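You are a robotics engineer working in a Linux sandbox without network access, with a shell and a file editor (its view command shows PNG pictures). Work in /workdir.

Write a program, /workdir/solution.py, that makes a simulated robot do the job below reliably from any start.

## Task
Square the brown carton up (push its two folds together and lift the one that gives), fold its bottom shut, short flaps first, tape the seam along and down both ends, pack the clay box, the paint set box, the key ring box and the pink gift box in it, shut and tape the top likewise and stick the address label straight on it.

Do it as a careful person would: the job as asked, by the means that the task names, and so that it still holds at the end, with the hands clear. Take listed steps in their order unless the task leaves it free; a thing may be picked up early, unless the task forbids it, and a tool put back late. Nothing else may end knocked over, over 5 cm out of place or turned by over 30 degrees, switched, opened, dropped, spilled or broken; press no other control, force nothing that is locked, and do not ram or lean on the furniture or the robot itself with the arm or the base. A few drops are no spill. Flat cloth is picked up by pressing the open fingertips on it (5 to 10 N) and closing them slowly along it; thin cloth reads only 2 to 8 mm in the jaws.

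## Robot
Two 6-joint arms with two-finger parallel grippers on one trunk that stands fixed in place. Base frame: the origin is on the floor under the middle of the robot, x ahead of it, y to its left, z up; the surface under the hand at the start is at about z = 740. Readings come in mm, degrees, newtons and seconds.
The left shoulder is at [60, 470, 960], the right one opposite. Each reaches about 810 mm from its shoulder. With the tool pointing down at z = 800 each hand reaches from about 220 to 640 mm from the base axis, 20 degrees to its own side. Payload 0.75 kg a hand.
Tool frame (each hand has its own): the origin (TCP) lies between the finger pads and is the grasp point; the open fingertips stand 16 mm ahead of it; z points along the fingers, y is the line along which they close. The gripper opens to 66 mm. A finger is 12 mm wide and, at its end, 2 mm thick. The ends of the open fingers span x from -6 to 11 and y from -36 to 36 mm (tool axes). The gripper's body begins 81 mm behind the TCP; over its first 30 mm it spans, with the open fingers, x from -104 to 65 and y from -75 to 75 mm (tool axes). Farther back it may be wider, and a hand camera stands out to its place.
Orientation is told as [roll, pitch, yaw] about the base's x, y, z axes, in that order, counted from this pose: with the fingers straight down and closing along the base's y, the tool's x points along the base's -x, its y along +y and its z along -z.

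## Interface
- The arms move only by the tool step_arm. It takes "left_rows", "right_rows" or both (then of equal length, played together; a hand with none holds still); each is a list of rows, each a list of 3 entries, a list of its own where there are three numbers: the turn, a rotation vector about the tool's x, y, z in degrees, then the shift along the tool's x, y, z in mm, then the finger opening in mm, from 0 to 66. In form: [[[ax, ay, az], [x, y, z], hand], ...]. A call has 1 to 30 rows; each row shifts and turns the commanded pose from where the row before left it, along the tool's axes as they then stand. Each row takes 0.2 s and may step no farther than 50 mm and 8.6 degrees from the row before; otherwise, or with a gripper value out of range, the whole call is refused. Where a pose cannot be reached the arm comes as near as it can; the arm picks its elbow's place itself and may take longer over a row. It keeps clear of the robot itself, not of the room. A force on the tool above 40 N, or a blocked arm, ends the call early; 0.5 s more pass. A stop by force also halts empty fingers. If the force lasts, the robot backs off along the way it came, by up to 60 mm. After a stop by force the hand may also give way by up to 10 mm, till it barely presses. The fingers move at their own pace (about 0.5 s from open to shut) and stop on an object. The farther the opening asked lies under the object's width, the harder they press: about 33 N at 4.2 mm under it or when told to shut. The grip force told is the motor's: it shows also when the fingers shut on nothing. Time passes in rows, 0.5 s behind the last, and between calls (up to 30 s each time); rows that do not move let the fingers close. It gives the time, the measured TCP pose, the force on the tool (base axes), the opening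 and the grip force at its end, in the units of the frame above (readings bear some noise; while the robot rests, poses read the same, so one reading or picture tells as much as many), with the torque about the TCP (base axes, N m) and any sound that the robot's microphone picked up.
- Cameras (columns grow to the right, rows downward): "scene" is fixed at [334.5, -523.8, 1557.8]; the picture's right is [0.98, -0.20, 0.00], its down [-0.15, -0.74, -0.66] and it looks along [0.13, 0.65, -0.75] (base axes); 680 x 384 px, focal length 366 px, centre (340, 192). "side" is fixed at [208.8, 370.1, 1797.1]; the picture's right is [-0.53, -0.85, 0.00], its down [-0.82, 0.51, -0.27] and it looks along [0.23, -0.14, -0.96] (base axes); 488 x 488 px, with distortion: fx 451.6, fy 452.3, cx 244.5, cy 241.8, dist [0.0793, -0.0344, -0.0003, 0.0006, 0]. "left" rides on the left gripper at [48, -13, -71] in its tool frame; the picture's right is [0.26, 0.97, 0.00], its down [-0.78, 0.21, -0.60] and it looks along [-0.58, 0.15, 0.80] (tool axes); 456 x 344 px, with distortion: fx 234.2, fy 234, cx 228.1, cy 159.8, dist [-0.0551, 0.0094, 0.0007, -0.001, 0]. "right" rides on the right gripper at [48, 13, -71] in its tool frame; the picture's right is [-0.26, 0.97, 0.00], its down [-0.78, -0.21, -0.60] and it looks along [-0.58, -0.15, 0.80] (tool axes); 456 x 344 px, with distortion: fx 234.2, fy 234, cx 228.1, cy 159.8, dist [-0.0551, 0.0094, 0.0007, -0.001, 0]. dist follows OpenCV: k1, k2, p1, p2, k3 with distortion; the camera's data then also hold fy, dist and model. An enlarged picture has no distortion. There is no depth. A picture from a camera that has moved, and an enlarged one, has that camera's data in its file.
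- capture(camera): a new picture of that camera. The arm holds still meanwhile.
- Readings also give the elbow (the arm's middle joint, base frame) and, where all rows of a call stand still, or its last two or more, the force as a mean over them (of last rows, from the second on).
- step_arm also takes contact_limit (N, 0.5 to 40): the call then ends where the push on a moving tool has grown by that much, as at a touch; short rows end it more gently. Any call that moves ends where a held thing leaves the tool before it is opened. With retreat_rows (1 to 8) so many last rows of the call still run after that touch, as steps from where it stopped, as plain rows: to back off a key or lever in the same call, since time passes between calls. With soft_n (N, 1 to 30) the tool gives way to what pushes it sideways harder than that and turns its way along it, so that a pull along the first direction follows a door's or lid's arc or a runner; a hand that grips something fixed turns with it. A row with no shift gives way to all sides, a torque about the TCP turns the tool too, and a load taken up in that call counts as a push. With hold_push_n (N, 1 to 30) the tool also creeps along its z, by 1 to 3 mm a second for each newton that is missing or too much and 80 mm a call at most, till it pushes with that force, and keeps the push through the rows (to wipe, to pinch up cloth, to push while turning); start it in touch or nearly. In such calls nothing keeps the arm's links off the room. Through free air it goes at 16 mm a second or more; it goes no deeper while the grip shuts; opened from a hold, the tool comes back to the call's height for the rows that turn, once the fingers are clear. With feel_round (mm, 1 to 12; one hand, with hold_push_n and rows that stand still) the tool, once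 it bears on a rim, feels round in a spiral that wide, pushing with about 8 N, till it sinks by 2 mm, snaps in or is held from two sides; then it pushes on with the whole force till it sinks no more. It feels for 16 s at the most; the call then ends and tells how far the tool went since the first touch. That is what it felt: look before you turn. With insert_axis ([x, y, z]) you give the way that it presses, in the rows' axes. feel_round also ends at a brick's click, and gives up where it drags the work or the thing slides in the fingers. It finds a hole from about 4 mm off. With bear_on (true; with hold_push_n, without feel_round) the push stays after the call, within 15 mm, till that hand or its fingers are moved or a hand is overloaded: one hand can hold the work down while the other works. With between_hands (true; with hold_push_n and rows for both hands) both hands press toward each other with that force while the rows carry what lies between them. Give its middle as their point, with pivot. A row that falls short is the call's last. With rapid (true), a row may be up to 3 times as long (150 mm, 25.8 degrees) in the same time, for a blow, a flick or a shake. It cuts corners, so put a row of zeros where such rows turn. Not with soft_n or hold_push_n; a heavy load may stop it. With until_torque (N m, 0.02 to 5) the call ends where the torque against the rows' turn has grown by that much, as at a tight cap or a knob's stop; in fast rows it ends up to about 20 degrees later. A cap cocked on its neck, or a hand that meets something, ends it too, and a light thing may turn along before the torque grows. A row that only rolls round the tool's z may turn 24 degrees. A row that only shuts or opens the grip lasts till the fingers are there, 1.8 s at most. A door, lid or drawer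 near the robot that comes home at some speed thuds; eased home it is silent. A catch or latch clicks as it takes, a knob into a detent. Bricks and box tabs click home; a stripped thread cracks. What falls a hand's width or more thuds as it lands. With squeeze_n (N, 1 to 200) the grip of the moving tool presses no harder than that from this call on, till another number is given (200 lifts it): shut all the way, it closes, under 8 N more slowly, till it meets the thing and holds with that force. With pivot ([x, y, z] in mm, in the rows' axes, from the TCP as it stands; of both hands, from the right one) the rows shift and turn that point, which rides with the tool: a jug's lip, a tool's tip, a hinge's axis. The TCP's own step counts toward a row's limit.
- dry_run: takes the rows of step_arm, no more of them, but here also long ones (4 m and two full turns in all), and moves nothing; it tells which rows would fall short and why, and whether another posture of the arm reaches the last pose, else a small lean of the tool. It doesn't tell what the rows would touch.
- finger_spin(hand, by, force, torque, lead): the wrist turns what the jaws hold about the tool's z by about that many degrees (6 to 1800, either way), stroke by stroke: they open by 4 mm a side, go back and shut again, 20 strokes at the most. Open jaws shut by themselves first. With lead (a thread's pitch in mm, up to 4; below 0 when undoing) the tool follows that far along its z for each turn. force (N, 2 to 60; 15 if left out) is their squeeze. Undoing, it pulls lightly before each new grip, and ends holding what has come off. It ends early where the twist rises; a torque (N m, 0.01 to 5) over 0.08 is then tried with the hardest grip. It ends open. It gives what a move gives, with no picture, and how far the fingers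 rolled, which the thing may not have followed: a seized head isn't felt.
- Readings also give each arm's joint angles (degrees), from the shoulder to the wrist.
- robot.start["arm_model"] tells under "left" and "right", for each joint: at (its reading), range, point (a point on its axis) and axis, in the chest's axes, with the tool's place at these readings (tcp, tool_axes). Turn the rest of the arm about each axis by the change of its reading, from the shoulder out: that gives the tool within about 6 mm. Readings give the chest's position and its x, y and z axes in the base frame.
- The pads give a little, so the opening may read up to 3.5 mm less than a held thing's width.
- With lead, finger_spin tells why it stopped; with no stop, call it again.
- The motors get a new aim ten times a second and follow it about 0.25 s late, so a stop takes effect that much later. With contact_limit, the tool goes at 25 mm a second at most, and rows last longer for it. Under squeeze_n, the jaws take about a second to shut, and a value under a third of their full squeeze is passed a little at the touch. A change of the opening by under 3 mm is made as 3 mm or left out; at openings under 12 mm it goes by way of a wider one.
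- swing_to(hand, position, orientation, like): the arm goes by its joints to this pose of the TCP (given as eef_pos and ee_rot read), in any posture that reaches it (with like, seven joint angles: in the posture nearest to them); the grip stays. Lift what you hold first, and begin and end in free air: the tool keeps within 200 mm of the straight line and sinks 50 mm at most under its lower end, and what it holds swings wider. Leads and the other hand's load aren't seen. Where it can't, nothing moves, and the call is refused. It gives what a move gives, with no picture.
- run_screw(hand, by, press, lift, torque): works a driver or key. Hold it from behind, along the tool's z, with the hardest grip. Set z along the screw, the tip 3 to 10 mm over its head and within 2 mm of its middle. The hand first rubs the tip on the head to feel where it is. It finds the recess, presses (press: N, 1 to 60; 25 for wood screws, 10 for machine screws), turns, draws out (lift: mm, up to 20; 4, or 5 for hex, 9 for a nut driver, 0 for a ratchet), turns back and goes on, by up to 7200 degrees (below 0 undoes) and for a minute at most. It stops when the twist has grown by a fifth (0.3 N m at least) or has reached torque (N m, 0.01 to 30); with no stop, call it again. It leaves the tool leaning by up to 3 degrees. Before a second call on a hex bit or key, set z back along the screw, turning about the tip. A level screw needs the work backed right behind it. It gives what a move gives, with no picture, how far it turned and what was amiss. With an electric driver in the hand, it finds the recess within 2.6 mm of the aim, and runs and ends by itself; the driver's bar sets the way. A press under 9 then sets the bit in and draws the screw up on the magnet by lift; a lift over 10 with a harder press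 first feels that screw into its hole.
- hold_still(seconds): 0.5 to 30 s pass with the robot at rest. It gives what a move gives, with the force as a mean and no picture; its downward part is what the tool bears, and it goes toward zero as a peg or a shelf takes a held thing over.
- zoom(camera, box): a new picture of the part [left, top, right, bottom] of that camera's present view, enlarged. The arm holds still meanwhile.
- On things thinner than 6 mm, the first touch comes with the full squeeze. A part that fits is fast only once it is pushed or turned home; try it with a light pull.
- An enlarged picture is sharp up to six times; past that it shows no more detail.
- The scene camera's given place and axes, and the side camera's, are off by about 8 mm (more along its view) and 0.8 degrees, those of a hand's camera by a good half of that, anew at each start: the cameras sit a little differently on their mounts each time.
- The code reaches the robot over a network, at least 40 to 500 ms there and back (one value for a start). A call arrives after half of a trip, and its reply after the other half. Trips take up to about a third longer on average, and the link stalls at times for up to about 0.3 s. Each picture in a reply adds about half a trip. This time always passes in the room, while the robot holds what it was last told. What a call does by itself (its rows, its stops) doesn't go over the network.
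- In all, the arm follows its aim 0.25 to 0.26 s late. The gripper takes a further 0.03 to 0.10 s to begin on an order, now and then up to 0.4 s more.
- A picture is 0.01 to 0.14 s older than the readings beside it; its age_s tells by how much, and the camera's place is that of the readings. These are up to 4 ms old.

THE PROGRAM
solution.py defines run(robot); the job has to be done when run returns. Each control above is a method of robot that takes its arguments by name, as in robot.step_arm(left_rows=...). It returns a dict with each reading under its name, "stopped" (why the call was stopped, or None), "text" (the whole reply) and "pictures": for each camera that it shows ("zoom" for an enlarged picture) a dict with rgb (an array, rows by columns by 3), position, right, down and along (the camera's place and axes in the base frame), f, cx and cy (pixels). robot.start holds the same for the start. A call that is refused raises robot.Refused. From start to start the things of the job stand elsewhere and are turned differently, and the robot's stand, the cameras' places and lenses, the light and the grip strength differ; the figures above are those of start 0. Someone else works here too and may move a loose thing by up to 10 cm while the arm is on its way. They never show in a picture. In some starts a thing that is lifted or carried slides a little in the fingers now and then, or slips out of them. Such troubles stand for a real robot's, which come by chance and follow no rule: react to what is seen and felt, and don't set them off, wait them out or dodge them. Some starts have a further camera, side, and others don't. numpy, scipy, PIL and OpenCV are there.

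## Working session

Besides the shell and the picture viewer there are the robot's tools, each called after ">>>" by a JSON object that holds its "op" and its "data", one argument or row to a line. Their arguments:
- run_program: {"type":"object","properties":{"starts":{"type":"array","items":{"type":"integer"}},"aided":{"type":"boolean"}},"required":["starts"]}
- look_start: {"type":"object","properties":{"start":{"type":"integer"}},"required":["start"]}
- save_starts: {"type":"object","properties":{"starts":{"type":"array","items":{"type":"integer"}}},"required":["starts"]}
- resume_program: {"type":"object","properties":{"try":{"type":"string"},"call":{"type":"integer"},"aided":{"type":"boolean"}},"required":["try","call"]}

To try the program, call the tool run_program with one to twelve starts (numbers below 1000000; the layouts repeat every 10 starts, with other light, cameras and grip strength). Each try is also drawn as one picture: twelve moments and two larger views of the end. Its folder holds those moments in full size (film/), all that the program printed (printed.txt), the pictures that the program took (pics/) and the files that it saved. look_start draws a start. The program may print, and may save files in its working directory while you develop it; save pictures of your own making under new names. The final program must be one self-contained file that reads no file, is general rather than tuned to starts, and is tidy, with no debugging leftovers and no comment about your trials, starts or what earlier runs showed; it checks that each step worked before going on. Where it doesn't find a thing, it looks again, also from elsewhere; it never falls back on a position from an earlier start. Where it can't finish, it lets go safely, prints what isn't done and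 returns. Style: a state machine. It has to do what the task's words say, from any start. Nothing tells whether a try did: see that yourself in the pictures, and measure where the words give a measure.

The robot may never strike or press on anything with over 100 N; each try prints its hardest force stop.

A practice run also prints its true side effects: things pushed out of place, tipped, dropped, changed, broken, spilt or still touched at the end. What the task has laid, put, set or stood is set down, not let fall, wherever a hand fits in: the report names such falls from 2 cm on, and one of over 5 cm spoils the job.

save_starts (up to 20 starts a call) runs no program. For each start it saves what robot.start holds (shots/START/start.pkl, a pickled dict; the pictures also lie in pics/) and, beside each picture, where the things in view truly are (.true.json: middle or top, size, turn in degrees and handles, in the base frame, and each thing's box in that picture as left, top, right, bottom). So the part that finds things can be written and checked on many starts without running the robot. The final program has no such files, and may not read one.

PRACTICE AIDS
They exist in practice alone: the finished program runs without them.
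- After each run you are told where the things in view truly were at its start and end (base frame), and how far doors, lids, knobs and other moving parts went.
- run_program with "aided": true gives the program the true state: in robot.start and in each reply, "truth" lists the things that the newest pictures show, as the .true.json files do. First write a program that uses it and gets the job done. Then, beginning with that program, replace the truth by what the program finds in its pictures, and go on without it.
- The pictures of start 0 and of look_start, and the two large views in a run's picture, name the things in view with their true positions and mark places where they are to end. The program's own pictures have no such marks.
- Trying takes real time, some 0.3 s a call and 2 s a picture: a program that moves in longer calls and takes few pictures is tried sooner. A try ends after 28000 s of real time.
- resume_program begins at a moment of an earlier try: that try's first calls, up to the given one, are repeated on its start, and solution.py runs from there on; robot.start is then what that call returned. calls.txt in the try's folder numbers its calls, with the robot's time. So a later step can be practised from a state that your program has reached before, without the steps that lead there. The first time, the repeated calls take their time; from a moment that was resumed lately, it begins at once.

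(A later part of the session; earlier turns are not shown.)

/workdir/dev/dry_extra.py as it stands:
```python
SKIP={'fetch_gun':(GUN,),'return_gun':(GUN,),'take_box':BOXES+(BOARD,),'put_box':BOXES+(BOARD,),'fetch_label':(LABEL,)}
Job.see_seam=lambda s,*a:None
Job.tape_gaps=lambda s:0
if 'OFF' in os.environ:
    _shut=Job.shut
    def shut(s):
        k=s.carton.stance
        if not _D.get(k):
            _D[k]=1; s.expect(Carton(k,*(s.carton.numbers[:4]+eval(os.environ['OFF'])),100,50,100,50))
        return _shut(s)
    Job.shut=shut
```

```bash
cd /workdir/runs; ls | tail -30; cat 116_start86/printed.txt | head -60; cat /workdir/dev/wrap.py /workdir/dev/wrap2.py
```

```text
111_start63
111_start64
111_start65
111_start66
111_start67
111_start68
111_start69
112_start69
113_start69
114_start70
114_start71
114_start72
114_start73
114_start74
114_start75
114_start76
114_start77
114_start78
114_start79
115_start71
116_start80
116_start81
116_start82
116_start83
116_start84
116_start85
116_start86
116_start87
116_start88
116_start89
square: stopped in row 16 (left hand): the force on the tool passed its limit at 40 N (the readings are from after the stop); the commanded pose is now the measured one
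square: stopped in row 14 (left hand): the force on the tool passed its limit at 49 N (the readings are from after the stop); the commanded pose is now the measured one
square: stopped in row 1 (left hand): the force on the tool passed its limit at 42 N (the readings are from after the stop); the commanded pose is now the measured one
square: stopped in row 17 (left hand): the force on the tool passed its limit at 41 N (the readings are from after the stop); the commanded pose is now the measured one
square: stopped in row 1 (left hand): the force on the tool passed its limit at 47 N (the readings are from after the stop); the commanded pose is now the measured one
Not done: square the carton up; shut and tape its bottom; pack the boxes; shut and tape its top; stick the label on
ended in slide


# ---- development wrapper ----
import pickle, os, sys, glob, time, traceback, io
np.set_printoptions(precision=1, suppress=True, linewidth=220)
class _U(pickle.Unpickler):
    def find_class(s, m, n): return globals()[n] if m == '_sol' else super().find_class(m, n)
import types
_m = types.ModuleType('_sol'); sys.modules['_sol'] = _m
for _k, _v in list(globals().items()):
    if isinstance(_v, (type, types.FunctionType)) and getattr(_v, '__module__', None) == globals().get('__name__', 'builtins') or _k in ('Pose', 'Fit', 'Edges'):
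        _v.__module__ = '_sol'; setattr(_m, _k, _v)
_D = dict(n=0, truth={}, seen=[], state='', k=0, t=0)
_log = open('log.txt', 'a')
def log(*a): print(_D['n'], *a, file=_log, flush=True)
_call = Arms.call
def _dev_call(s, name, **kw):
    _D['n'] += 1
    try: r = _call(s, name, **kw)
    except Trouble as e:
        log('!!', name, type(e).__name__, e, [(a.side[0], a.pose.p) for a in s.arm.values()]); _notes(s.reply); raise
    if 'time_s' in r: _D['t'] = r['time_s']; _notes(r)
    if r.get('pictures'):
        _D['pic'] = list(r['pictures'].values())[0]; _D['seen'] = r.get('truth', [])
        for t in _D['seen']: _D['truth'][t['name']] = t
    return r
def _notes(r):
    for ln in r['text'].split('\n'):
        if not ln.startswith(('left_', 'right_', 'time_s', 'chest', 'stops so far', 'head pan', 'right joints', 'left joints')) and ln != r['stopped']: log('  NOTE', ln[:200])
Arms.call = _dev_call
_prepared = Rig.prepared
def _dev_prepared(s, view):
    v = _prepared(s, view); v.n = _D['n']
    if "pic" in _D and "DRY" not in os.environ:
        p = dict(_D['pic']); p['rgb'] = cv2.imencode('.png', p['rgb'])[1]
        with open('views.pkl', 'ab') as f:
            pickle.dump(dict(n=_D['n'], state=_D['state'], camera=v.camera, pic=p, pose=tuple(v.pose[:2]), blind=cv2.imencode('.png', v.blind)[1], truth=_D['seen'],
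                             reply={k: x for k, x in s.reply.items() if k not in ('pictures', 'truth', 'text', 'arm_model')}, tool={h: tuple(a.pose[:2]) for h, a in s.arm.items()}), f)
    return v
Rig.prepared = _dev_prepared
def rep(rig, tag, *hs):
    for h in hs or SIDES:
        a = rig.arm[h]; log(tag, h[0], 'p', a.pose.p, 'err', a.pose.p-a.aim.p, 'F', rig.reply[h+'_force'], 'o', a.opening, 'q', a.q.round())

# ---- development driver ----
def _cart(c): return np.round(c.numbers, 1)
def _truth(*names):
    out = []
    for t in _D['seen']:
        n = t['name']
        if n == 'brown carton': out.append(f"C{t['centre']} y{t['yaw']} t{t['tilt']}")
        elif n.startswith('brown carton') and t.get('now'): out.append(''.join(w[0] for w in n.replace('back', 'Back').split()[2:])+'=%d' % t['now'])
        elif any(k in n for k in names) and 'centre' in t: out.append(f"{n[:9]}{t['centre']} y{t.get('yaw')} t{t.get('tilt')}")
    return ' '.join(out)
_fit = fit
def fit(views, model, x, *a, **k):
    r = _fit(views, model, x, *a, **k); log('   fit', len(views), r.x[:8], 'doubt', r.doubt[:4], 'share %.2f' % r.share, r.count); return r
_see = Job.see_carton
def _dev_see(s, *a, **k):
    try: return _see(s, *a, **k)
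    finally: log('   truth', _truth())
Job.see_carton = _dev_see
_note = Job.note
def _dev_note(s, name, x):
    t = _D['truth'].get({GUN: 'red tape gun', BOARD: 'order ware board'}.get(name, name), {}); log('   note', name, x, t.get('centre'), t.get('yaw')); return _note(s, name, x)
Job.note = _dev_note
_part = Job.part_walls
def _dev_part(s):
    try: _part(s)
    finally: log('   table_error', s.table_error)
Job.part_walls = _dev_part
_play = Arms.play
SLOW = {}
def _dev_play(s, paths, **k):
    n = SLOW.get(_D['state']); f = sys._getframe(1)
    if n and f.f_code.co_name != 'go_posture' and not k:
        count = max(map(len, paths.values()))
        for i in range(0, count, n):
            _dev_play1(s, {h: p[min(i, len(p)-1):i+n] for h, p in paths.items()})
            for cam in s.fixed: s.picture(cam) if cam == 'scene' else None
            log('      ', _truth()); s.close_ups(s.carton.block.centre+Z*80, 420)
    else: _dev_play1(s, paths, **k)
def _dev_play1(s, paths, **k):
    try: return _play(s, paths, **k)
    finally:
        f = sys._getframe(1); names = []
        while f and f.f_code.co_name not in (_D['state'], 'part_walls', 'press_wall', 'fold_long_flaps'): names.append(f.f_code.co_name); f = f.f_back
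        if 'go_posture' not in names:
            log('  L%d' % (f.f_lineno if f else 0), *['%s e%s o%.1f F%s q%s' % (h[0], (s.arm[h].pose.p-s.arm[h].aim.p), s.arm[h].opening, np.round(s.reply[h+'_force']).astype(int), s.arm[h].q[[2, 4]].round().astype(int)) for h in paths])
Arms.play = _dev_play

STATES = 'calibrate survey slide square stand_up true_up crease realign shut fetch_gun tape_first_end tape_seam tape_last_end return_gun inspect_tape flip spread take_box put_box fetch_label see_label lay_label press_label recover'.split()
_gaps = Job.tape_gaps
def _dev_gaps(s):
    g = _gaps(s); log('   gaps', g); return g
Job.tape_gaps = _dev_gaps
def _save(job, state):
    d = {k: (('M', v.__name__) if isinstance(v, types.MethodType) else v) for k, v in job.__dict__.items() if k not in ('robot', 'reply', 'fixed')}
    pickle.dump((d, state, {k: v for k, v in _D.items() if k != 'pic'}), open('ck_%d_%s_%.1f.pkl' % (_D['n'], state, _D['t']), 'wb'))
def _begin(robot):
    if robot.start.get('time_s', 0) > 0:
        job = Job.__new__(Job); job.robot = robot; job.reply = robot.start; job.__dict__.update({k: v for k, v in Job(type('R', (), dict(start=pickle.load(open(glob.glob('/workdir/runs/*/start.pkl')[0], 'rb'))))).__dict__.items() if k not in ('robot', 'reply')})
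        fs = [f for f in sorted(glob.glob('/workdir/runs/*/ck_*_*.pkl'), key=os.path.getmtime) if abs(float(f.split('_')[-1][:-4])-robot.start['time_s']) < 4]
        def _miss(f):
            try: a = pickle.load(open(f, 'rb'))[0]['arm']
            except Exception: return 1e9
            return sum(np.abs(a[h].reading-np.delete(robot.start[h+'_joint angles'], 2)).sum() for h in SIDES)+abs(float(f.split('_')[-1][:-4])-robot.start['time_s'])*.3
        fs = sorted(fs, key=lambda f: -_miss(f))
        d, state, D = pickle.load(open(fs[-1], 'rb')); _D.update(D); log('resumed', fs[-1])
        job.__dict__.update({k: getattr(job, v[1]) if isinstance(v, tuple) and len(v) == 2 and isinstance(v[0], str) and v[0] == 'M' else v for k, v in d.items()})
        if 'fixed' not in d: job.fixed = {n: View(n, p) for n, p in pickle.load(open(_D['start'], 'rb'))['pictures'].items() if n not in SIDES}
        else: _D['start'] = sorted(glob.glob('/workdir/runs/*_' + os.path.dirname(fs[-1]).split('_')[-1] + '/start.pkl'))[-1]
        if 'packed' in d: job.unpacked = [b for b in BOXES if b not in d['packed']]
        job.state = getattr(job, {'pack': 'take_box'}.get(state, state)); return job
    job = Job(robot); pickle.dump(dict(robot.start), open('start.pkl', 'wb')); _D['start'] = os.path.abspath('start.pkl')
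    return job
class _Halt(Exception): pass
def _hook(name):
    f = getattr(Job, name)
    def g(s):
        _D['state'] = name; log('STATE', name, 't', _D['t'], 'tries', s.tries)
        if _D['n']: _save(s, name)
        if name == STOP or (name, s.carton and s.carton.stance) == STOP or _D.get('fails', 0) > MAXFAIL: raise _Halt
        try: return f(s)
        except Exception as e:
            log('FAILED', name, repr(e), traceback.format_exc().split('\n')[-8:] if not isinstance(e, Trouble) else ''); _D['fails'] = _D.get('fails', 0)+1
            raise
    g.__name__ = name; setattr(Job, name, g)
import re
for _n in STATES: _hook(_n)
MAXFAIL = 3
def run(robot):
    job = _begin(robot); _D['fails'] = 0
    try: job.run()
    except _Halt: pass
    except Exception as e: print('CRASH', repr(e)[:200]); log(traceback.format_exc())
    try:
        for cam in job.fixed: job.picture(cam); log('END', _truth('box', 'label', 'gun'))
        if job.carton: job.close_ups(job.carton.block.centre, 520)
    except Exception as e: log(repr(e))
    print('ended in', _D['state'])
STOP = None
def _true_grasp(s):
    t = _D['truth'].get('red tape gun')
    if not t or 'DRY' in os.environ: return None
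    hand = s.right.pose; v = hand.R.T@(vec(*t['centre'])-vec(*t['handles'][0]))
    sl = math.degrees(math.atan2(v[0], v[2])); give = math.degrees(math.atan2(-v[1], math.hypot(v[0], v[2])))-10.25
    G = Grasp(sl, 0, 0, give).gun.R; nip = G.T@(NIP-(hand.R.T@(vec(*t['centre'])-hand.p)-G@vec(48.5, 17, 0)))
    return vec(sl, nip[0], nip[2], give, nip[1])
_see_grasp = Job.see_grasp
def _dev_see_grasp(s, *a):
    _see_grasp(s, *a); s.picture(RIGHT); t = _true_grasp(s); log('   grasp', np.array(s.grasp), 'true', t, 'o', s.right.opening, 'grip', s.reply['right_grip_force'])
    if TRUE_GRASP and t is not None: s.hold_gun(Grasp(*t[:3]))
Job.see_grasp = _dev_see_grasp
TRUE_GRASP = TRUE_ROLLER = False
_roll = Job.roll
def _dev_roll(s, *a, **k):
    _roll(s, *a, **k); c = s.carton; r = s.right.point(s.right.spot)-c.centre
    rip = 'RIP'*s.heard('rip'); tr = ''; reply = s.reply
    if TRUE_ROLLER and 'DRY' not in os.environ and (norm(s.right.aim.push) > 3 or len(a) > 2):
        s.picture('scene'); t = _true_grasp(s); G = Grasp(*t[:4]); p = s.right.point(G.point(ROLLER)+G.gun.R@(-Y*t[4]))-c.centre
        T = _D['truth']; a_, b_ = (vec(*T['brown carton %s wall' % k]['centre'])-c.centre for k in ('left', 'right'))
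        seam = np.interp(p@c.t, (b_@c.t, a_@c.t), (b_@c.w, a_@c.w)); seen = {t['name'] for t in _D['seen']}
        tr = 'TRUE s %.0f w %.0f z %.0f sl %.1f give %.1f slid %.0f' % (p@c.t-(a_+b_)@c.t/2, p@c.w-seam, p[2]-c.top, t[0], t[3], t[1])
        tr += ' seam %.0f,%.0f ds %.0f' % (b_@c.w, a_@c.w, (a_+b_)@c.t/2)+''.join(' !'+k[-9:-5] for k in ('red tape gun', 'brown carton left wall', 'brown carton right wall') if k not in seen)
    s.reply = reply
    if 'DRY' not in os.environ: log('      roller s %.0f w %.0f z %.0f' % (r@c.t, r@c.w, r[2]-c.top), 'aim', np.array(a[-1][:3], float), 'push %.1f F %.1f' % (norm(s.right.aim.push), abs(s.right.pressing(c.t))), 'give %.1f' % s.grasp.give, 'dq', (s.right.q-s.right.posture)[[0, 1, 5]], 'o', s.right.opening, tr, rip)
Job.roll = _dev_roll
```

```bash
cd /workdir/dev; cat dry2.py; cat off.py
```

```text
"""kinematic dry run with a perfect fake robot and true places"""
import sys,pickle,os,json,glob,numpy as np
os.environ['DRY']='1'; os.makedirs('/tmp/dry',exist_ok=True); os.chdir('/tmp/dry'); open('log.txt','w')
exec(open('/workdir/solution.py').read())
st=pickle.load(open(f'/workdir/shots/{sys.argv[1]}/start.pkl','rb')); TR={}
for f in glob.glob(f'/workdir/runs/089_start{sys.argv[1]}/views.pkl'):
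    with open(f,'rb') as f:
        try:
            while 1: TR.update({t['name']:t for t in pickle.load(f)['truth']})
        except EOFError: pass
class Fake:
    start=st
    class Refused(Exception): pass
M={}; SKIP={}
def _fake(s,name,**kw):
    _D['n']+=1
    for h,a in s.arm.items(): a.reading=a.posture-a.offset; a.opening=a.jaw
    return dict(st,text='',stopped=None)
Arms.call=_fake
_row=Arm.row
def _dry_row(s,pose):
    r=_row(s,pose); q=s.posture; f=sys._getframe(1); names=[]
    line=0
    while f: names.append(f.f_code.co_name); line=f.f_lineno if f.f_code.co_name==_D['state'] else line; job=f.f_locals.get("job"); f=f.f_back if not job else None
    if 'go_posture' not in names:
        m=M.setdefault((_D['state'],s.side),{}); at='@%d %s'%(line,np.round(pose.p).astype(int))
        def low(k,v,n=''): m[k]=min(m.get(k,(1e9,'')),(round(v),n+at))
        low('q3',q[2]); low('q5',abs(q[4])); low('joint',joint_margin(q))
        for n,b in list(job.obstacles.items())+[('room%d'%i,b) for i,b in enumerate(ROOM[1:])]:
            if n!=CARTON and n not in SKIP.get(_D['state'],()): low('room',clearance(pose,[b]),n)
        c,rad,w=arm_balls(s.side,q,s.jaw,s.held); o=job.arm[OTHER[s.side]]; c2,r2,_=arm_balls(o.side,o.posture,o.jaw,o.held)
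        if 'move_both' not in names: low('other',(norm(c[:,None]-c2,axis=-1)-rad[:,None]-r2).min())
        if w[0]<265: low('wrist',w[2])
    return r
Arm.row=_dry_row
def check(c,t): pass
Rig.picture=lambda s,c:None
Rig.close_ups=lambda s,p,z:[]
def true_place(name):
    t=TR[{GUN:'red tape gun',BOARD:'order ware board'}.get(name,name)]; O=vec(*t['centre']); yaw=t['yaw']+(90 if name in(LABEL,BOARD) else 0)
    if name==GUN: O=O-rot(Z,yaw)@vec(48.5,17,0)
    return vec(O[0],O[1],yaw,KINDS[name].height)
def locate(views,name,near,reach): return Fit(true_place(name),np.zeros(4),1,999)
def search(views,model,starts,*a): return starts[0]
def fit(views,model,x,*a,**k): return Fit(np.array(x),np.zeros(8),1,999)
def _cal(s):
    t=TR['brown carton']; s.obstacles={'things':Block((500,0,780),(500,1300,90))}; s.park(*SIDES); s.expect(Carton(LYING,*t['centre'][:2],t['yaw']+180,2)); return s.survey
Job.calibrate=_cal
_ex=Job.expect
def _dry_ex(s,c,*o): log('   expect',c.stance,c.numbers); _ex(s,c,*o)
Job.expect=_dry_ex
_save=lambda *a:None
if os.path.exists('/workdir/dev/dry_extra.py'): exec(open('/workdir/dev/dry_extra.py').read())
t0=time.time(); run(Fake)
LOW=dict(q3=45,q5=20,joint=12,room=10,other=5,wrist=912)
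for k,m in M.items():
    bad=[f'{a} {b[0]} {b[1]};' for a,b in m.items() if b[0]<LOW[a] or len(sys.argv)>2]
    if bad: print(' ',*k,*bad)
print(sys.argv[1],'calls',_D['n'],'cpu',round(time.time()-t0))
"""offline helpers: load a run's recorded views"""
import glob,pickle,time,sys,itertools,os,json
exec(''.join(open(f).read() for f in sorted(glob.glob('/workdir/dev/src/[a-y]_*.py'))))
np.set_printoptions(precision=2,suppress=True,linewidth=200)
def records(d):
    out=[]
    with open(d+'/views.pkl','rb') as f:
        while True:
            try: r=pickle.load(f)
            except EOFError: break
            out.append(r)
    return out
def rundir(run,st): return glob.glob(f'/workdir/runs/{run:03d}_start{st}')[0]
def rig_of(d):
    class Rb: start=pickle.load(open(d+'/start.pkl','rb'))
    return Rig(Rb)
def view_of(g,r):
    p=dict(r['pic']); p['rgb']=cv2.imdecode(p['rgb'],1)
    for a in g.arm.values(): a.read(r['reply'])
    v=g.prepared(View(r['camera'],p)); v.rgb=p['rgb']; v.n=r['n']; v.truth={t['name']:t for t in r['truth']}; return v
def draw(v,shapes=(),pts=(),blind=True,scale=1,step=4):
    im=np.dstack([v.light*3*c for c in (v.blue,v.green,v.red)]).clip(0,255).astype(np.uint8)
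    if blind: im[v.blind>0,0]=160
    im=cv2.resize(im,None,fx=scale,fy=scale,interpolation=cv2.INTER_CUBIC)
    cols=[(0,255,0),(255,0,255),(0,255,255),(255,255,0),(0,0,255)]
    for i,sh in enumerate(shapes):
        w,wh,o=outline(sh,v.pose.p,step)
        for u in v.project(points_of(sh,w,wh))*scale:
            if np.abs(u).max()<1e4: cv2.circle(im,(int(u[0]),int(u[1])),0 if scale<1.5 else 1,cols[i%5],-1)
    for p in pts:
        u=v.project(np.asarray(p,float))*scale; cv2.drawMarker(im,(int(u[0]),int(u[1])),(0,0,255),0,8,1)
    cv2.putText(im,f'{getattr(v,"n","")} {v.camera}',(3,12),0,.45,(0,255,255),1)
    return im
def mosaic(ims,cols,w=456,path='/workdir/pics/m.png'):
    ims=[cv2.resize(im,(w,int(im.shape[0]*w/im.shape[1])),interpolation=cv2.INTER_AREA) for im in ims]; rows=[]
    for i in range(0,len(ims),cols):
        r=ims[i:i+cols]; h=max(x.shape[0] for x in r)
        rows.append(np.hstack([np.pad(x,((0,h-x.shape[0]),(0,0),(0,0))) for x in r]+[np.zeros((h,w,3),np.uint8)]*(cols-len(r))))
    cv2.imwrite(path,np.vstack(rows))
STARTS=list(range(10))+[15,18]
def calibrated(st,run=89):
    d=rundir(run,st); g=rig_of(d); R=records(d); fn=f'/tmp/cal_{run}_{st}.pkl'
    if not os.path.exists(fn):
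        V=[view_of(g,r) for r in R if r['state']=='cal']
        T={t['name']:t for r in R for t in r['truth']}['brown carton']
        x0=vec(*T['centre'][:2],T['yaw']+180,2); f=g.fit_errors(V,x0+vec(12,-15,1,0)); print(st,f.x[:3]-x0[:3],round(f.share,2),f.count,g.left.seat,g.right.seat)
        pickle.dump((g.camera_error,{h:(g.arm[h].offset,g.arm[h].seat) for h in SIDES},f.x[:3]),open(fn,'wb'))
    g.camera_error,off,g.x=pickle.load(open(fn,'rb'))
    for h in SIDES: g.arm[h].offset,g.arm[h].seat=off[h]
    g.T={t['name']:t for r in R for t in r['truth']}
    return g,R
def truth_block(t): 
    s=vec(*t['size']); return posed([solid(-s/2,s/2)],vec(*t['centre']),rot(Z,t['yaw']))
BOXN=['clay box','paint set box','key ring box','pink gift box']
def plain(r):
    p=dict(r['pic']); p['rgb']=cv2.imdecode(p['rgb'],1); v=View(r['camera'],p); v.pose=Pose(*r['pose']); v.blind=cv2.imdecode(r['blind'],0); v.n=r['n']; v.rgb=p['rgb']; v.truth={t['name']:t for t in r['truth']}; v.tool={h:Pose(*x) for h,x in r['tool'].items()}; v.reply=r['reply']; v.state=r['state']; return v
def true_grasp(v):
    t=v.truth['red tape gun']; hand=v.tool[RIGHT]; u=hand.R.T@(vec(*t['centre'])-vec(*t['handles'][0]))
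    sl=math.degrees(math.atan2(u[0],u[2])); give=math.degrees(math.atan2(-u[1],math.hypot(u[0],u[2])))-10.25
    G=Grasp(sl,0,0,give).gun.R; nip=G.T@(NIP-(hand.R.T@(vec(*t['centre'])-hand.p)-G@vec(48.5,17,0)))
    return vec(sl,nip[0],nip[2],give,nip[1])
def heat(a,lo,hi): return cv2.applyColorMap((np.nan_to_num(ramp(a,lo,hi))*255).astype(np.uint8),cv2.COLORMAP_TURBO)
```

```bash
cd /workdir/runs; grep -n STATE 116_start86/log.txt | head -12; awk '$1>=55 && $1<=100' 116_start86/log.txt | cut -c1-220 | tail -42; for d in 116_start8* 111_start6* 114_start7*; do echo -n "$d "; grep -A40 'STATE stand_up' $d/log.txt >/dev/null; grep -B3 'STATE stand_up' $d/log.txt | grep fit | head -1 | cut -c1-100; done
```

```text
1:0 STATE calibrate t 0 tries 0
4:46 STATE survey t 85.8 tries 0
19:62 STATE slide t 111.7 tries 0
25:73 STATE slide t 133.1 tries 0
28:79 STATE square t 137.3 tries 0
44:96 STATE slide t 181.6 tries 0
47:102 STATE square t 185.7 tries 0
58:114 STATE slide t 216.2 tries 0
61:120 STATE square t 220.3 tries 0
70:128 STATE recover t 233.0 tries 0
80:141 STATE slide t 256.7 tries 0
83:147 STATE square t 261.8 tries 1
61    fit 3 [ 468.6 -247.8    0.6  812.6] doubt [0.2 0.2 0.2 0.5] share 0.99 314
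61    note address label [ 468.6 -247.8    0.6  812.6] [469.0, -250.0, 815.0] -90.0
61    fit 3 [ 406.  -418.6    0.5  766. ] doubt [0.3 0.2 0.1 0.5] share 0.96 318
61    note tape gun [ 406.  -418.6    0.5  766. ] [455.0, -405.0, 769.0] 0.0
62 STATE slide t 111.7 tries 0
68    fit 4 [427.5 103.1  90.4   2.4   0.    0.    0.    0. ] doubt [0.1 0.2 0.1 0.1] share 0.97 671
68    truth C[430.0, 100.0, 742.0] y-90.0 t0 lw=2 Bw=178
71   L1373 l e[0.  0.8 0.6] o65.6 F[-3  3 13] q[80 56] r e[ 0.6 -1.   3.1] o65.0 F[ 1  2 17] q[67 63]
72   L1374 l e[2.7 1.7 0.7] o66.0 F[10 -8  2] q[93 49] r e[ 4.7 -0.2  2.9] o66.0 F[10  7  4] q[85 53]
73   L1375 l e[-1.   1.1 -0.5] o66.0 F[ 0  0 -6] q[92 58] r e[-0.4 -0.7  0.2] o66.0 F[ 1  1 -6] q[84 61]
73 STATE slide t 133.1 tries 0
79    fit 4 [358.7  95.   90.6   2.    0.    0.    0.    0. ] doubt [0.2 0.2 0.1 0.2] share 0.57 331
79    truth C[361.0, 92.0, 742.0] y-90.0 t0 lw=2 Bw=178 fbf=0 ftf=0
79 STATE square t 137.3 tries 0
82   L1393 l e[-1.5  1.8 -1.1] o0.0 F[-2  1  4] q[130  27] r e[-0.8 -0.1  1.9] o66.0 F[0 1 4] q[113  31]
83   L1394 l e[0.  0.8 1.4] o0.0 F[-7  7 14] q[129  26] r e[-1.9 -0.7  2.1] o66.0 F[-4 -5  8] q[113  30]
84   L1397 l e[0.1 0.4 0.8] o0.0 F[-3  3  4] q[129  26] r e[-1.3  0.   0.1] o66.0 F[-3 -4  4] q[112  31]
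85   L1398 r e[ 0.   0.1 -1.1] o66.0 F[ 0 -1  3] q[113  30]
86   L1398 r e[-0.6 -1.6 -0.4] o66.0 F[ 2  3 -7] q[113  31]
87   L1398 r e[-1.4 -0.3  1.3] o66.0 F[ 4  3 -6] q[113  31]
88   L1399 l e[2.5 3.7 0. ] o0.0 F[-3  9  7] q[128  25] r e[-1.2  0.4  1. ] o66.0 F[ 0 -4  2] q[111  31]
89   L1403 l e[-0.3  0.6 -0.3] o0.0 F[ 5 13 -2] q[128  26] r e[-3.1  3.   0.9] o66.0 F[10 -6 -6] q[112  30]
90   L1405 l e[-2.1  0.3 -0.8] o0.0 F[ 7 10 -4] q[129  25] r e[-4.4  3.2  0.2] o66.0 F[ 6 -7 -3] q[115  32]
90    table_error [-1.9 -1.5]
92   L1423 l e[10.7 14.4 -3.2] o0.0 F[ 1 12  3] q[114  33] r e[ 5.2 -6.7  2.5] o65.2 F[ -8 -14  16] q[106  40]
93   L1424 l e[-1.1  1.5 -0.8] o0.0 F[ 7 -3 -5] q[124  50]
94   L1425 r e[-1.4  0.6 -0.5] o65.4 F[7 6 3] q[105  39]
95   L1426 r e[-0.2  3.3  5.4] o65.6 F[5 3 0] q[115  42]
96   L1427 r e[-0.9 -2.1  1.3] o66.0 F[ 1  2 -6] q[116  52]
96 STATE slide t 181.6 tries 0
116_start80 110    fit 4 [390.3   1.2  90.2  71.4   0.    0.    0.    0. ] doubt [0.1 0.3 0.1 0.2] share 0.70 41
116_start81 102    fit 4 [390.7  -3.5  90.4  69.7   0.    0.    0.    0. ] doubt [0.2 0.3 0.1 0.1] share 0.71 37
116_start82 102    fit 4 [405.1  -9.6  89.9  72.5   0.    0.    0.    0. ] doubt [0.1 0.3 0.1 0.2] share 0.81 50
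116_start83 100    fit 4 [411.   -6.   90.2  69.2   0.    0.    0.    0. ] doubt [0.2 0.3 0.1 0.2] share 0.78 42
116_start84 100    fit 4 [394.5   1.3  90.3  72.5   0.    0.    0.    0. ] doubt [0.2 0.9 0.1 0.4] share 0.64 30
116_start85 105    fit 4 [438.2  -5.9  90.3  71.2   0.    0.    0.    0. ] doubt [0.2 0.3 0.1 0.2] share 0.74 45
116_start86 116_start87 102    fit 4 [408.5  -1.6  89.8  73.3   0.    0.    0.    0. ] doubt [0.2 0.2 0.1 0.2] share 0.86 51
116_start88 133    fit 4 [386.4  -9.7  88.2  70.5   0.    0.    0.    0. ] doubt [0.1 0.2 0.1 0.1] share 0.85 60
116_start89 102    fit 4 [391.1   1.6  91.   73.6   0.    0.    0.    0. ] doubt [0.2 0.3 0.1 0.2] share 0.67 38
111_start60 100    fit 4 [399.   -0.5  90.9  72.1   0.    0.    0.    0. ] doubt [0.2 0.3 0.1 0.2] share 0.72 42
111_start61 140    fit 4 [389.1  -1.6  89.6  70.5   0.    0.    0.    0. ] doubt [0.2 0.3 0.1 0.1] share 0.75 40
111_start62 102    fit 4 [407.2 -12.4  90.4  71.8   0.    0.    0.    0. ] doubt [0.2 0.3 0.1 0.2] share 0.88 50
111_start63 102    fit 4 [412.3  -8.9  90.3  73.1   0.    0.    0.    0. ] doubt [0.2 0.2 0.1 0.2] share 0.81 54
111_start64 102    fit 4 [392.3  -6.4  90.3  69.7   0.    0.    0.    0. ] doubt [0.2 0.3 0.1 0.1] share 0.75 45
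111_start65 102    fit 4 [438.8  -9.   91.   73.9   0.    0.    0.    0. ] doubt [0.2 0.3 0.1 0.2] share 0.54 26
111_start66 102    fit 4 [390.4 -23.1  89.5  68.4   0.    0.    0.    0. ] doubt [0.2 0.3 0.1 0.1] share 0.76 41
111_start67 100    fit 4 [411.1   4.3  90.2  73.2   0.    0.    0.    0. ] doubt [0.2 0.4 0.1 0.2] share 0.82 46
111_start68 111_start69 102    fit 4 [389.6   1.6  90.2  70.8   0.    0.    0.    0. ] doubt [0.2 0.4 0.1 0.2] share 0.78 45
114_start70 104    fit 4 [394.1   1.2  90.5  74.    0.    0.    0.    0. ] doubt [0.2 0.4 0.1 0.2] share 0.71 39
114_start71 102    fit 4 [399.9  22.   88.8  71.6   0.    0.    0.    0. ] doubt [0.2 0.3 0.1 0.2] share 0.62 40
114_start72 102    fit 4 [407.8 -20.5  90.1  72.5   0.    0.    0.    0. ] doubt [0.2 0.3 0.1 0.1] share 0.82 49
114_start73 102    fit 4 [420.2 -16.8  89.4  72.6   0.    0.    0.    0. ] doubt [0.2 0.3 0.1 0.2] share 0.88 44
114_start74 102    fit 4 [390.1  -6.6  90.1  73.2   0.    0.    0.    0. ] doubt [0.2 0.3 0.1 0.1] share 0.80 42
114_start75 101    fit 4 [443.5  -4.8  90.   73.3   0.    0.    0.    0. ] doubt [0.2 0.3 0.1 0.2] share 0.76 44
114_start76 102    fit 4 [390.9 -15.6  90.2  72.2   0.    0.    0.    0. ] doubt [0.2 0.3 0.1 0.2] share 0.80 39
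114_start77 102    fit 4 [412.    2.5  90.3  71.8   0.    0.    0.    0. ] doubt [0.2 0.4 0.1 0.2] share 0.73 45
114_start78 102    fit 4 [393.1  -4.4  90.4  73.1   0.    0.    0.    0. ] doubt [0.2 0.5 0.1 0.2] share 0.89 53
114_start79 102    fit 4 [389.3   2.5  90.2  72.7   0.    0.    0.    0. ] doubt [0.1 0.3 0.1 0.2] share 0.76 49
```

```bash
cd /workdir/dev; cat dry_extra.py; sed -n '/^class Carton/,/^def /p' src/d_see.py | head -120
```

```text
SKIP={'fetch_gun':(GUN,),'return_gun':(GUN,),'take_box':BOXES+(BOARD,),'put_box':BOXES+(BOARD,),'fetch_label':(LABEL,)}
Job.see_seam=lambda s,*a:None
Job.tape_gaps=lambda s:0
if 'OFF' in os.environ:
    _shut=Job.shut
    def shut(s):
        k=s.carton.stance
        if not _D.get(k):
            _D[k]=1; s.expect(Carton(k,*(s.carton.numbers[:4]+eval(os.environ['OFF'])),100,50,100,50))
        return _shut(s)
    Job.shut=shut
class Carton:
    """Where the carton is and how it is folded.

    x, y: the middle of its plan or, while it lies, of the wall that it lies on. t points along its length to the left
    end, w across it to the back. The flaps are the upper ones (left, back, right, front), folded inward."""

    def __init__(self, stance, x, y, heading, skew=90., *flaps):
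        self.stance, self.heading, self.skew, self.flaps = stance, heading, skew, flaps or (0, 0, 0, 0)
        self.numbers = vec(x, y, heading, skew, *self.flaps)
        self.centre, self.t, self.w = vec(x, y, 0), rot(Z, heading) @ X, rot(Z, heading) @ -Y
        if stance != LYING:
            self.short_hinge, self.long_hinge = (WAIST[stance] + hinge for hinge in HINGES)
            self.top = self.long_hinge + 2

    def point(self, s, w, z):
        return self.centre + self.t * s + self.w * w + Z * z

    def folded(self, *flaps, skew=None):
        return Carton(self.stance, *self.numbers[:3], skew or self.skew, *flaps)

    def toward(self, other, share):
        return Carton(self.stance, *(self.numbers + (other.numbers - self.numbers) * share))

    @property
    def shape(self):
        if self.stance == LYING:
            return posed(tube(self.skew), self.point(0, 0, TABLE + CARD), np.column_stack([self.t, -Z, -self.w]))
        origin = self.point(WIDTH / 2 * cos(self.skew), -WIDTH / 2 * sin(self.skew), WAIST[self.stance])
        return posed(tube(self.skew, self.flaps, [90 * (self.stance == UPRIGHT)] * 4), origin, rot(Z, self.heading))

    @property
    def block(self):
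        return bounds(self.shape, self.heading)


def bounds(shape, yaw):
```

```bash
cd /workdir/runs; awk '$1>=96 && $1<=128' 116_start86/log.txt | cut -c1-200; cd /workdir/dev; sed -n '/^def tube/,/^class Carton/p' src/d_see.py; cat sub.py
```

```text
96   L1427 r e[-0.9 -2.1  1.3] o66.0 F[ 1  2 -6] q[116  52]
96 STATE slide t 181.6 tries 0
102    fit 4 [395.2  -1.9  89.2  63.7   0.    0.    0.    0. ] doubt [0.2 0.3 0.1 0.2] share 0.68 415
102    truth C[397.0, -5.0, 742.0] y-91.0 t0 Bw=115 lw=64 rw=64
102 STATE square t 185.7 tries 0
105   L1420 l e[-3.6  2.  -1.7] o0.0 F[-4  4  5] q[106  31] r e[ 0.8 -0.4 -0.2] o66.0 F[2 0 4] q[117  44]
106   L1421 l e[ 0.4 -1.5  0.8] o0.0 F[-7  4  4] q[105  31]
107   L1421 l e[ 1.2 -0.8 -0.3] o0.0 F[0 0 2] q[105  30] r e[ 0.1 -1.  -0.9] o66.0 F[-5 -2  1] q[117  45]
108   L1421 l e[-0.7 -0.5 -0.2] o0.0 F[ 7 -6 -7] q[105  31] r e[ 0.2 -0.8 -0.7] o66.0 F[-5 -2  1] q[117  45]
109   L1422 l e[-0.4  2.3  0.6] o0.0 F[-7  8  7] q[104  31] r e[-1.   0.1  0.9] o65.8 F[-7 -6  5] q[116  44]
110   L1423 l e[ 8.7 10.1  0.3] o0.0 F[0 8 4] q[111  34] r e[  5.2 -16.1 -12.7] o66.0 F[ -7 -16   5] q[103  41]
111   L1424 l e[2.1 0.8 1.5] o0.0 F[ 9 -3 -4] q[120  51]
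112   L1425 r e[ -5.7  -0.5 -14.1] o66.0 F[ 9  8 -3] q[103  41]
113   L1426 r e[-0.8  0.6  2.3] o66.0 F[ 8  6 -4] q[112  44]
114   L1427 r e[-2.2  1.7  1.4] o66.0 F[ 2  2 -6] q[112  53]
114 STATE slide t 216.2 tries 0
120    fit 4 [402.2  90.7  85.   64.5   0.    0.    0.    0. ] doubt [0.2 0.4 0.1 0.2] share 0.74 422
120    truth C[404.0, 88.0, 742.0] y-95.0 t0 Bw=115 lw=64 rw=64
120 STATE square t 220.3 tries 0
123   L1420 l e[0.1 1.1 0.4] o0.0 F[-1  2  4] q[113  36] r e[ 2.  -1.1  2.4] o66.0 F[0 0 4] q[106  36]
124   L1421 r e[-0.3 -0.2 -1.5] o66.0 F[2 1 3] q[107  35]
125   L1421 l e[-0.2  0.6 -0.3] o0.0 F[-2  1  4] q[113  36] r e[-0.7  0.5 -0.9] o66.0 F[-3 -1  1] q[107  35]
126   L1421 r e[ 0.4  0.2 -0.4] o66.0 F[-4 -1  0] q[107  35]
127   L1422 l e[-1.4  3.9 -0. ] o0.0 F[-6  6  4] q[112  36] r e[-0.9  0.8  1.9] o66.0 F[-7 -7  3] q[105  35]
128 !! step_arm Stopped stopped in row 16 (left hand): the force on the tool passed its limit at 40 N (the readings are from after the stop); the commanded pose is now the measured one [('l', array([4
128   L1423 l e[0. 0. 0.] o0.0 F[ 0 -1  3] q[111  35] r e[0. 0. 0.] o66.0 F[3 0 0] q[102  41]
128 FAILED square Stopped('stopped in row 16 (left hand): the force on the tool passed its limit at 40 N (the readings are from after the stop); the commanded pose is now the measured one') 
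128 STATE recover t 233.0 tries 0
def tube(skew, upper=(0, 0, 0, 0), lower=(0, 0, 0, 0)):
    """The carton round the middle of its front wall, with x toward its left end, y out of that wall, z along the tube.

    `skew` is 90 when it is square; the flaps (left, back, right, front) are folded inward by the angles given."""
    side = WIDTH * vec(-cos(skew), -sin(skew), 0)
    corners = [X * LENGTH / 2, X * LENGTH / 2 + side, side - X * LENGTH / 2, -X * LENGTH / 2]
    shape = []
    for i, corner in enumerate(corners):
        run, hinge = corners[(i + 1) % 4] - corner, HINGES[i % 2]
        along = unit(run)
        out = vec(-along[1], along[0], 0)
        shape.append((corner - Z * hinge, run, Z * 2 * hinge, out * CARD))
        for up, fold in ((Z, upper[i]), (-Z, lower[i])):
            face = (out * cos(fold) + up * sin(fold)) * CARD
            shape.append((corner + along * 3 + up * hinge + (out * CARD - face) / 2, run - along * 6,
                          (up * cos(fold) - out * sin(fold)) * FLAP, face))
    return np.array(shape)


LYING, UPTURNED, UPRIGHT = 'lying', 'upturned', 'upright'
WAIST = {UPTURNED: TABLE + 126, UPRIGHT: TABLE + 52.5}


class Carton:
import os
os.chdir('/workdir/dev/src')
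def sub(f,a,b,n=1):
    f={'a':'a_geo.py','b':'b_arm.py','c':'c_plan.py','d':'d_see.py','e':'e_rig.py','f':'f_hands.py','g':'g_job.py','z':'z_run.py'}.get(f,f)
    s=open(f).read(); assert a in s,(f,a); assert n==0 or s.count(a)==1,('many',s.count(a),a); open(f,'w').write(s.replace(a,b))
def between(f,a,b,new):
    f={'a':'a_geo.py','b':'b_arm.py','c':'c_plan.py','d':'d_see.py','e':'e_rig.py','f':'f_hands.py','g':'g_job.py','z':'z_run.py'}.get(f,f)
    s=open(f).read(); i=s.index(a); j=s.index(b,i+1) if b else len(s); open(f,'w').write(s[:i]+new+s[j:])
```

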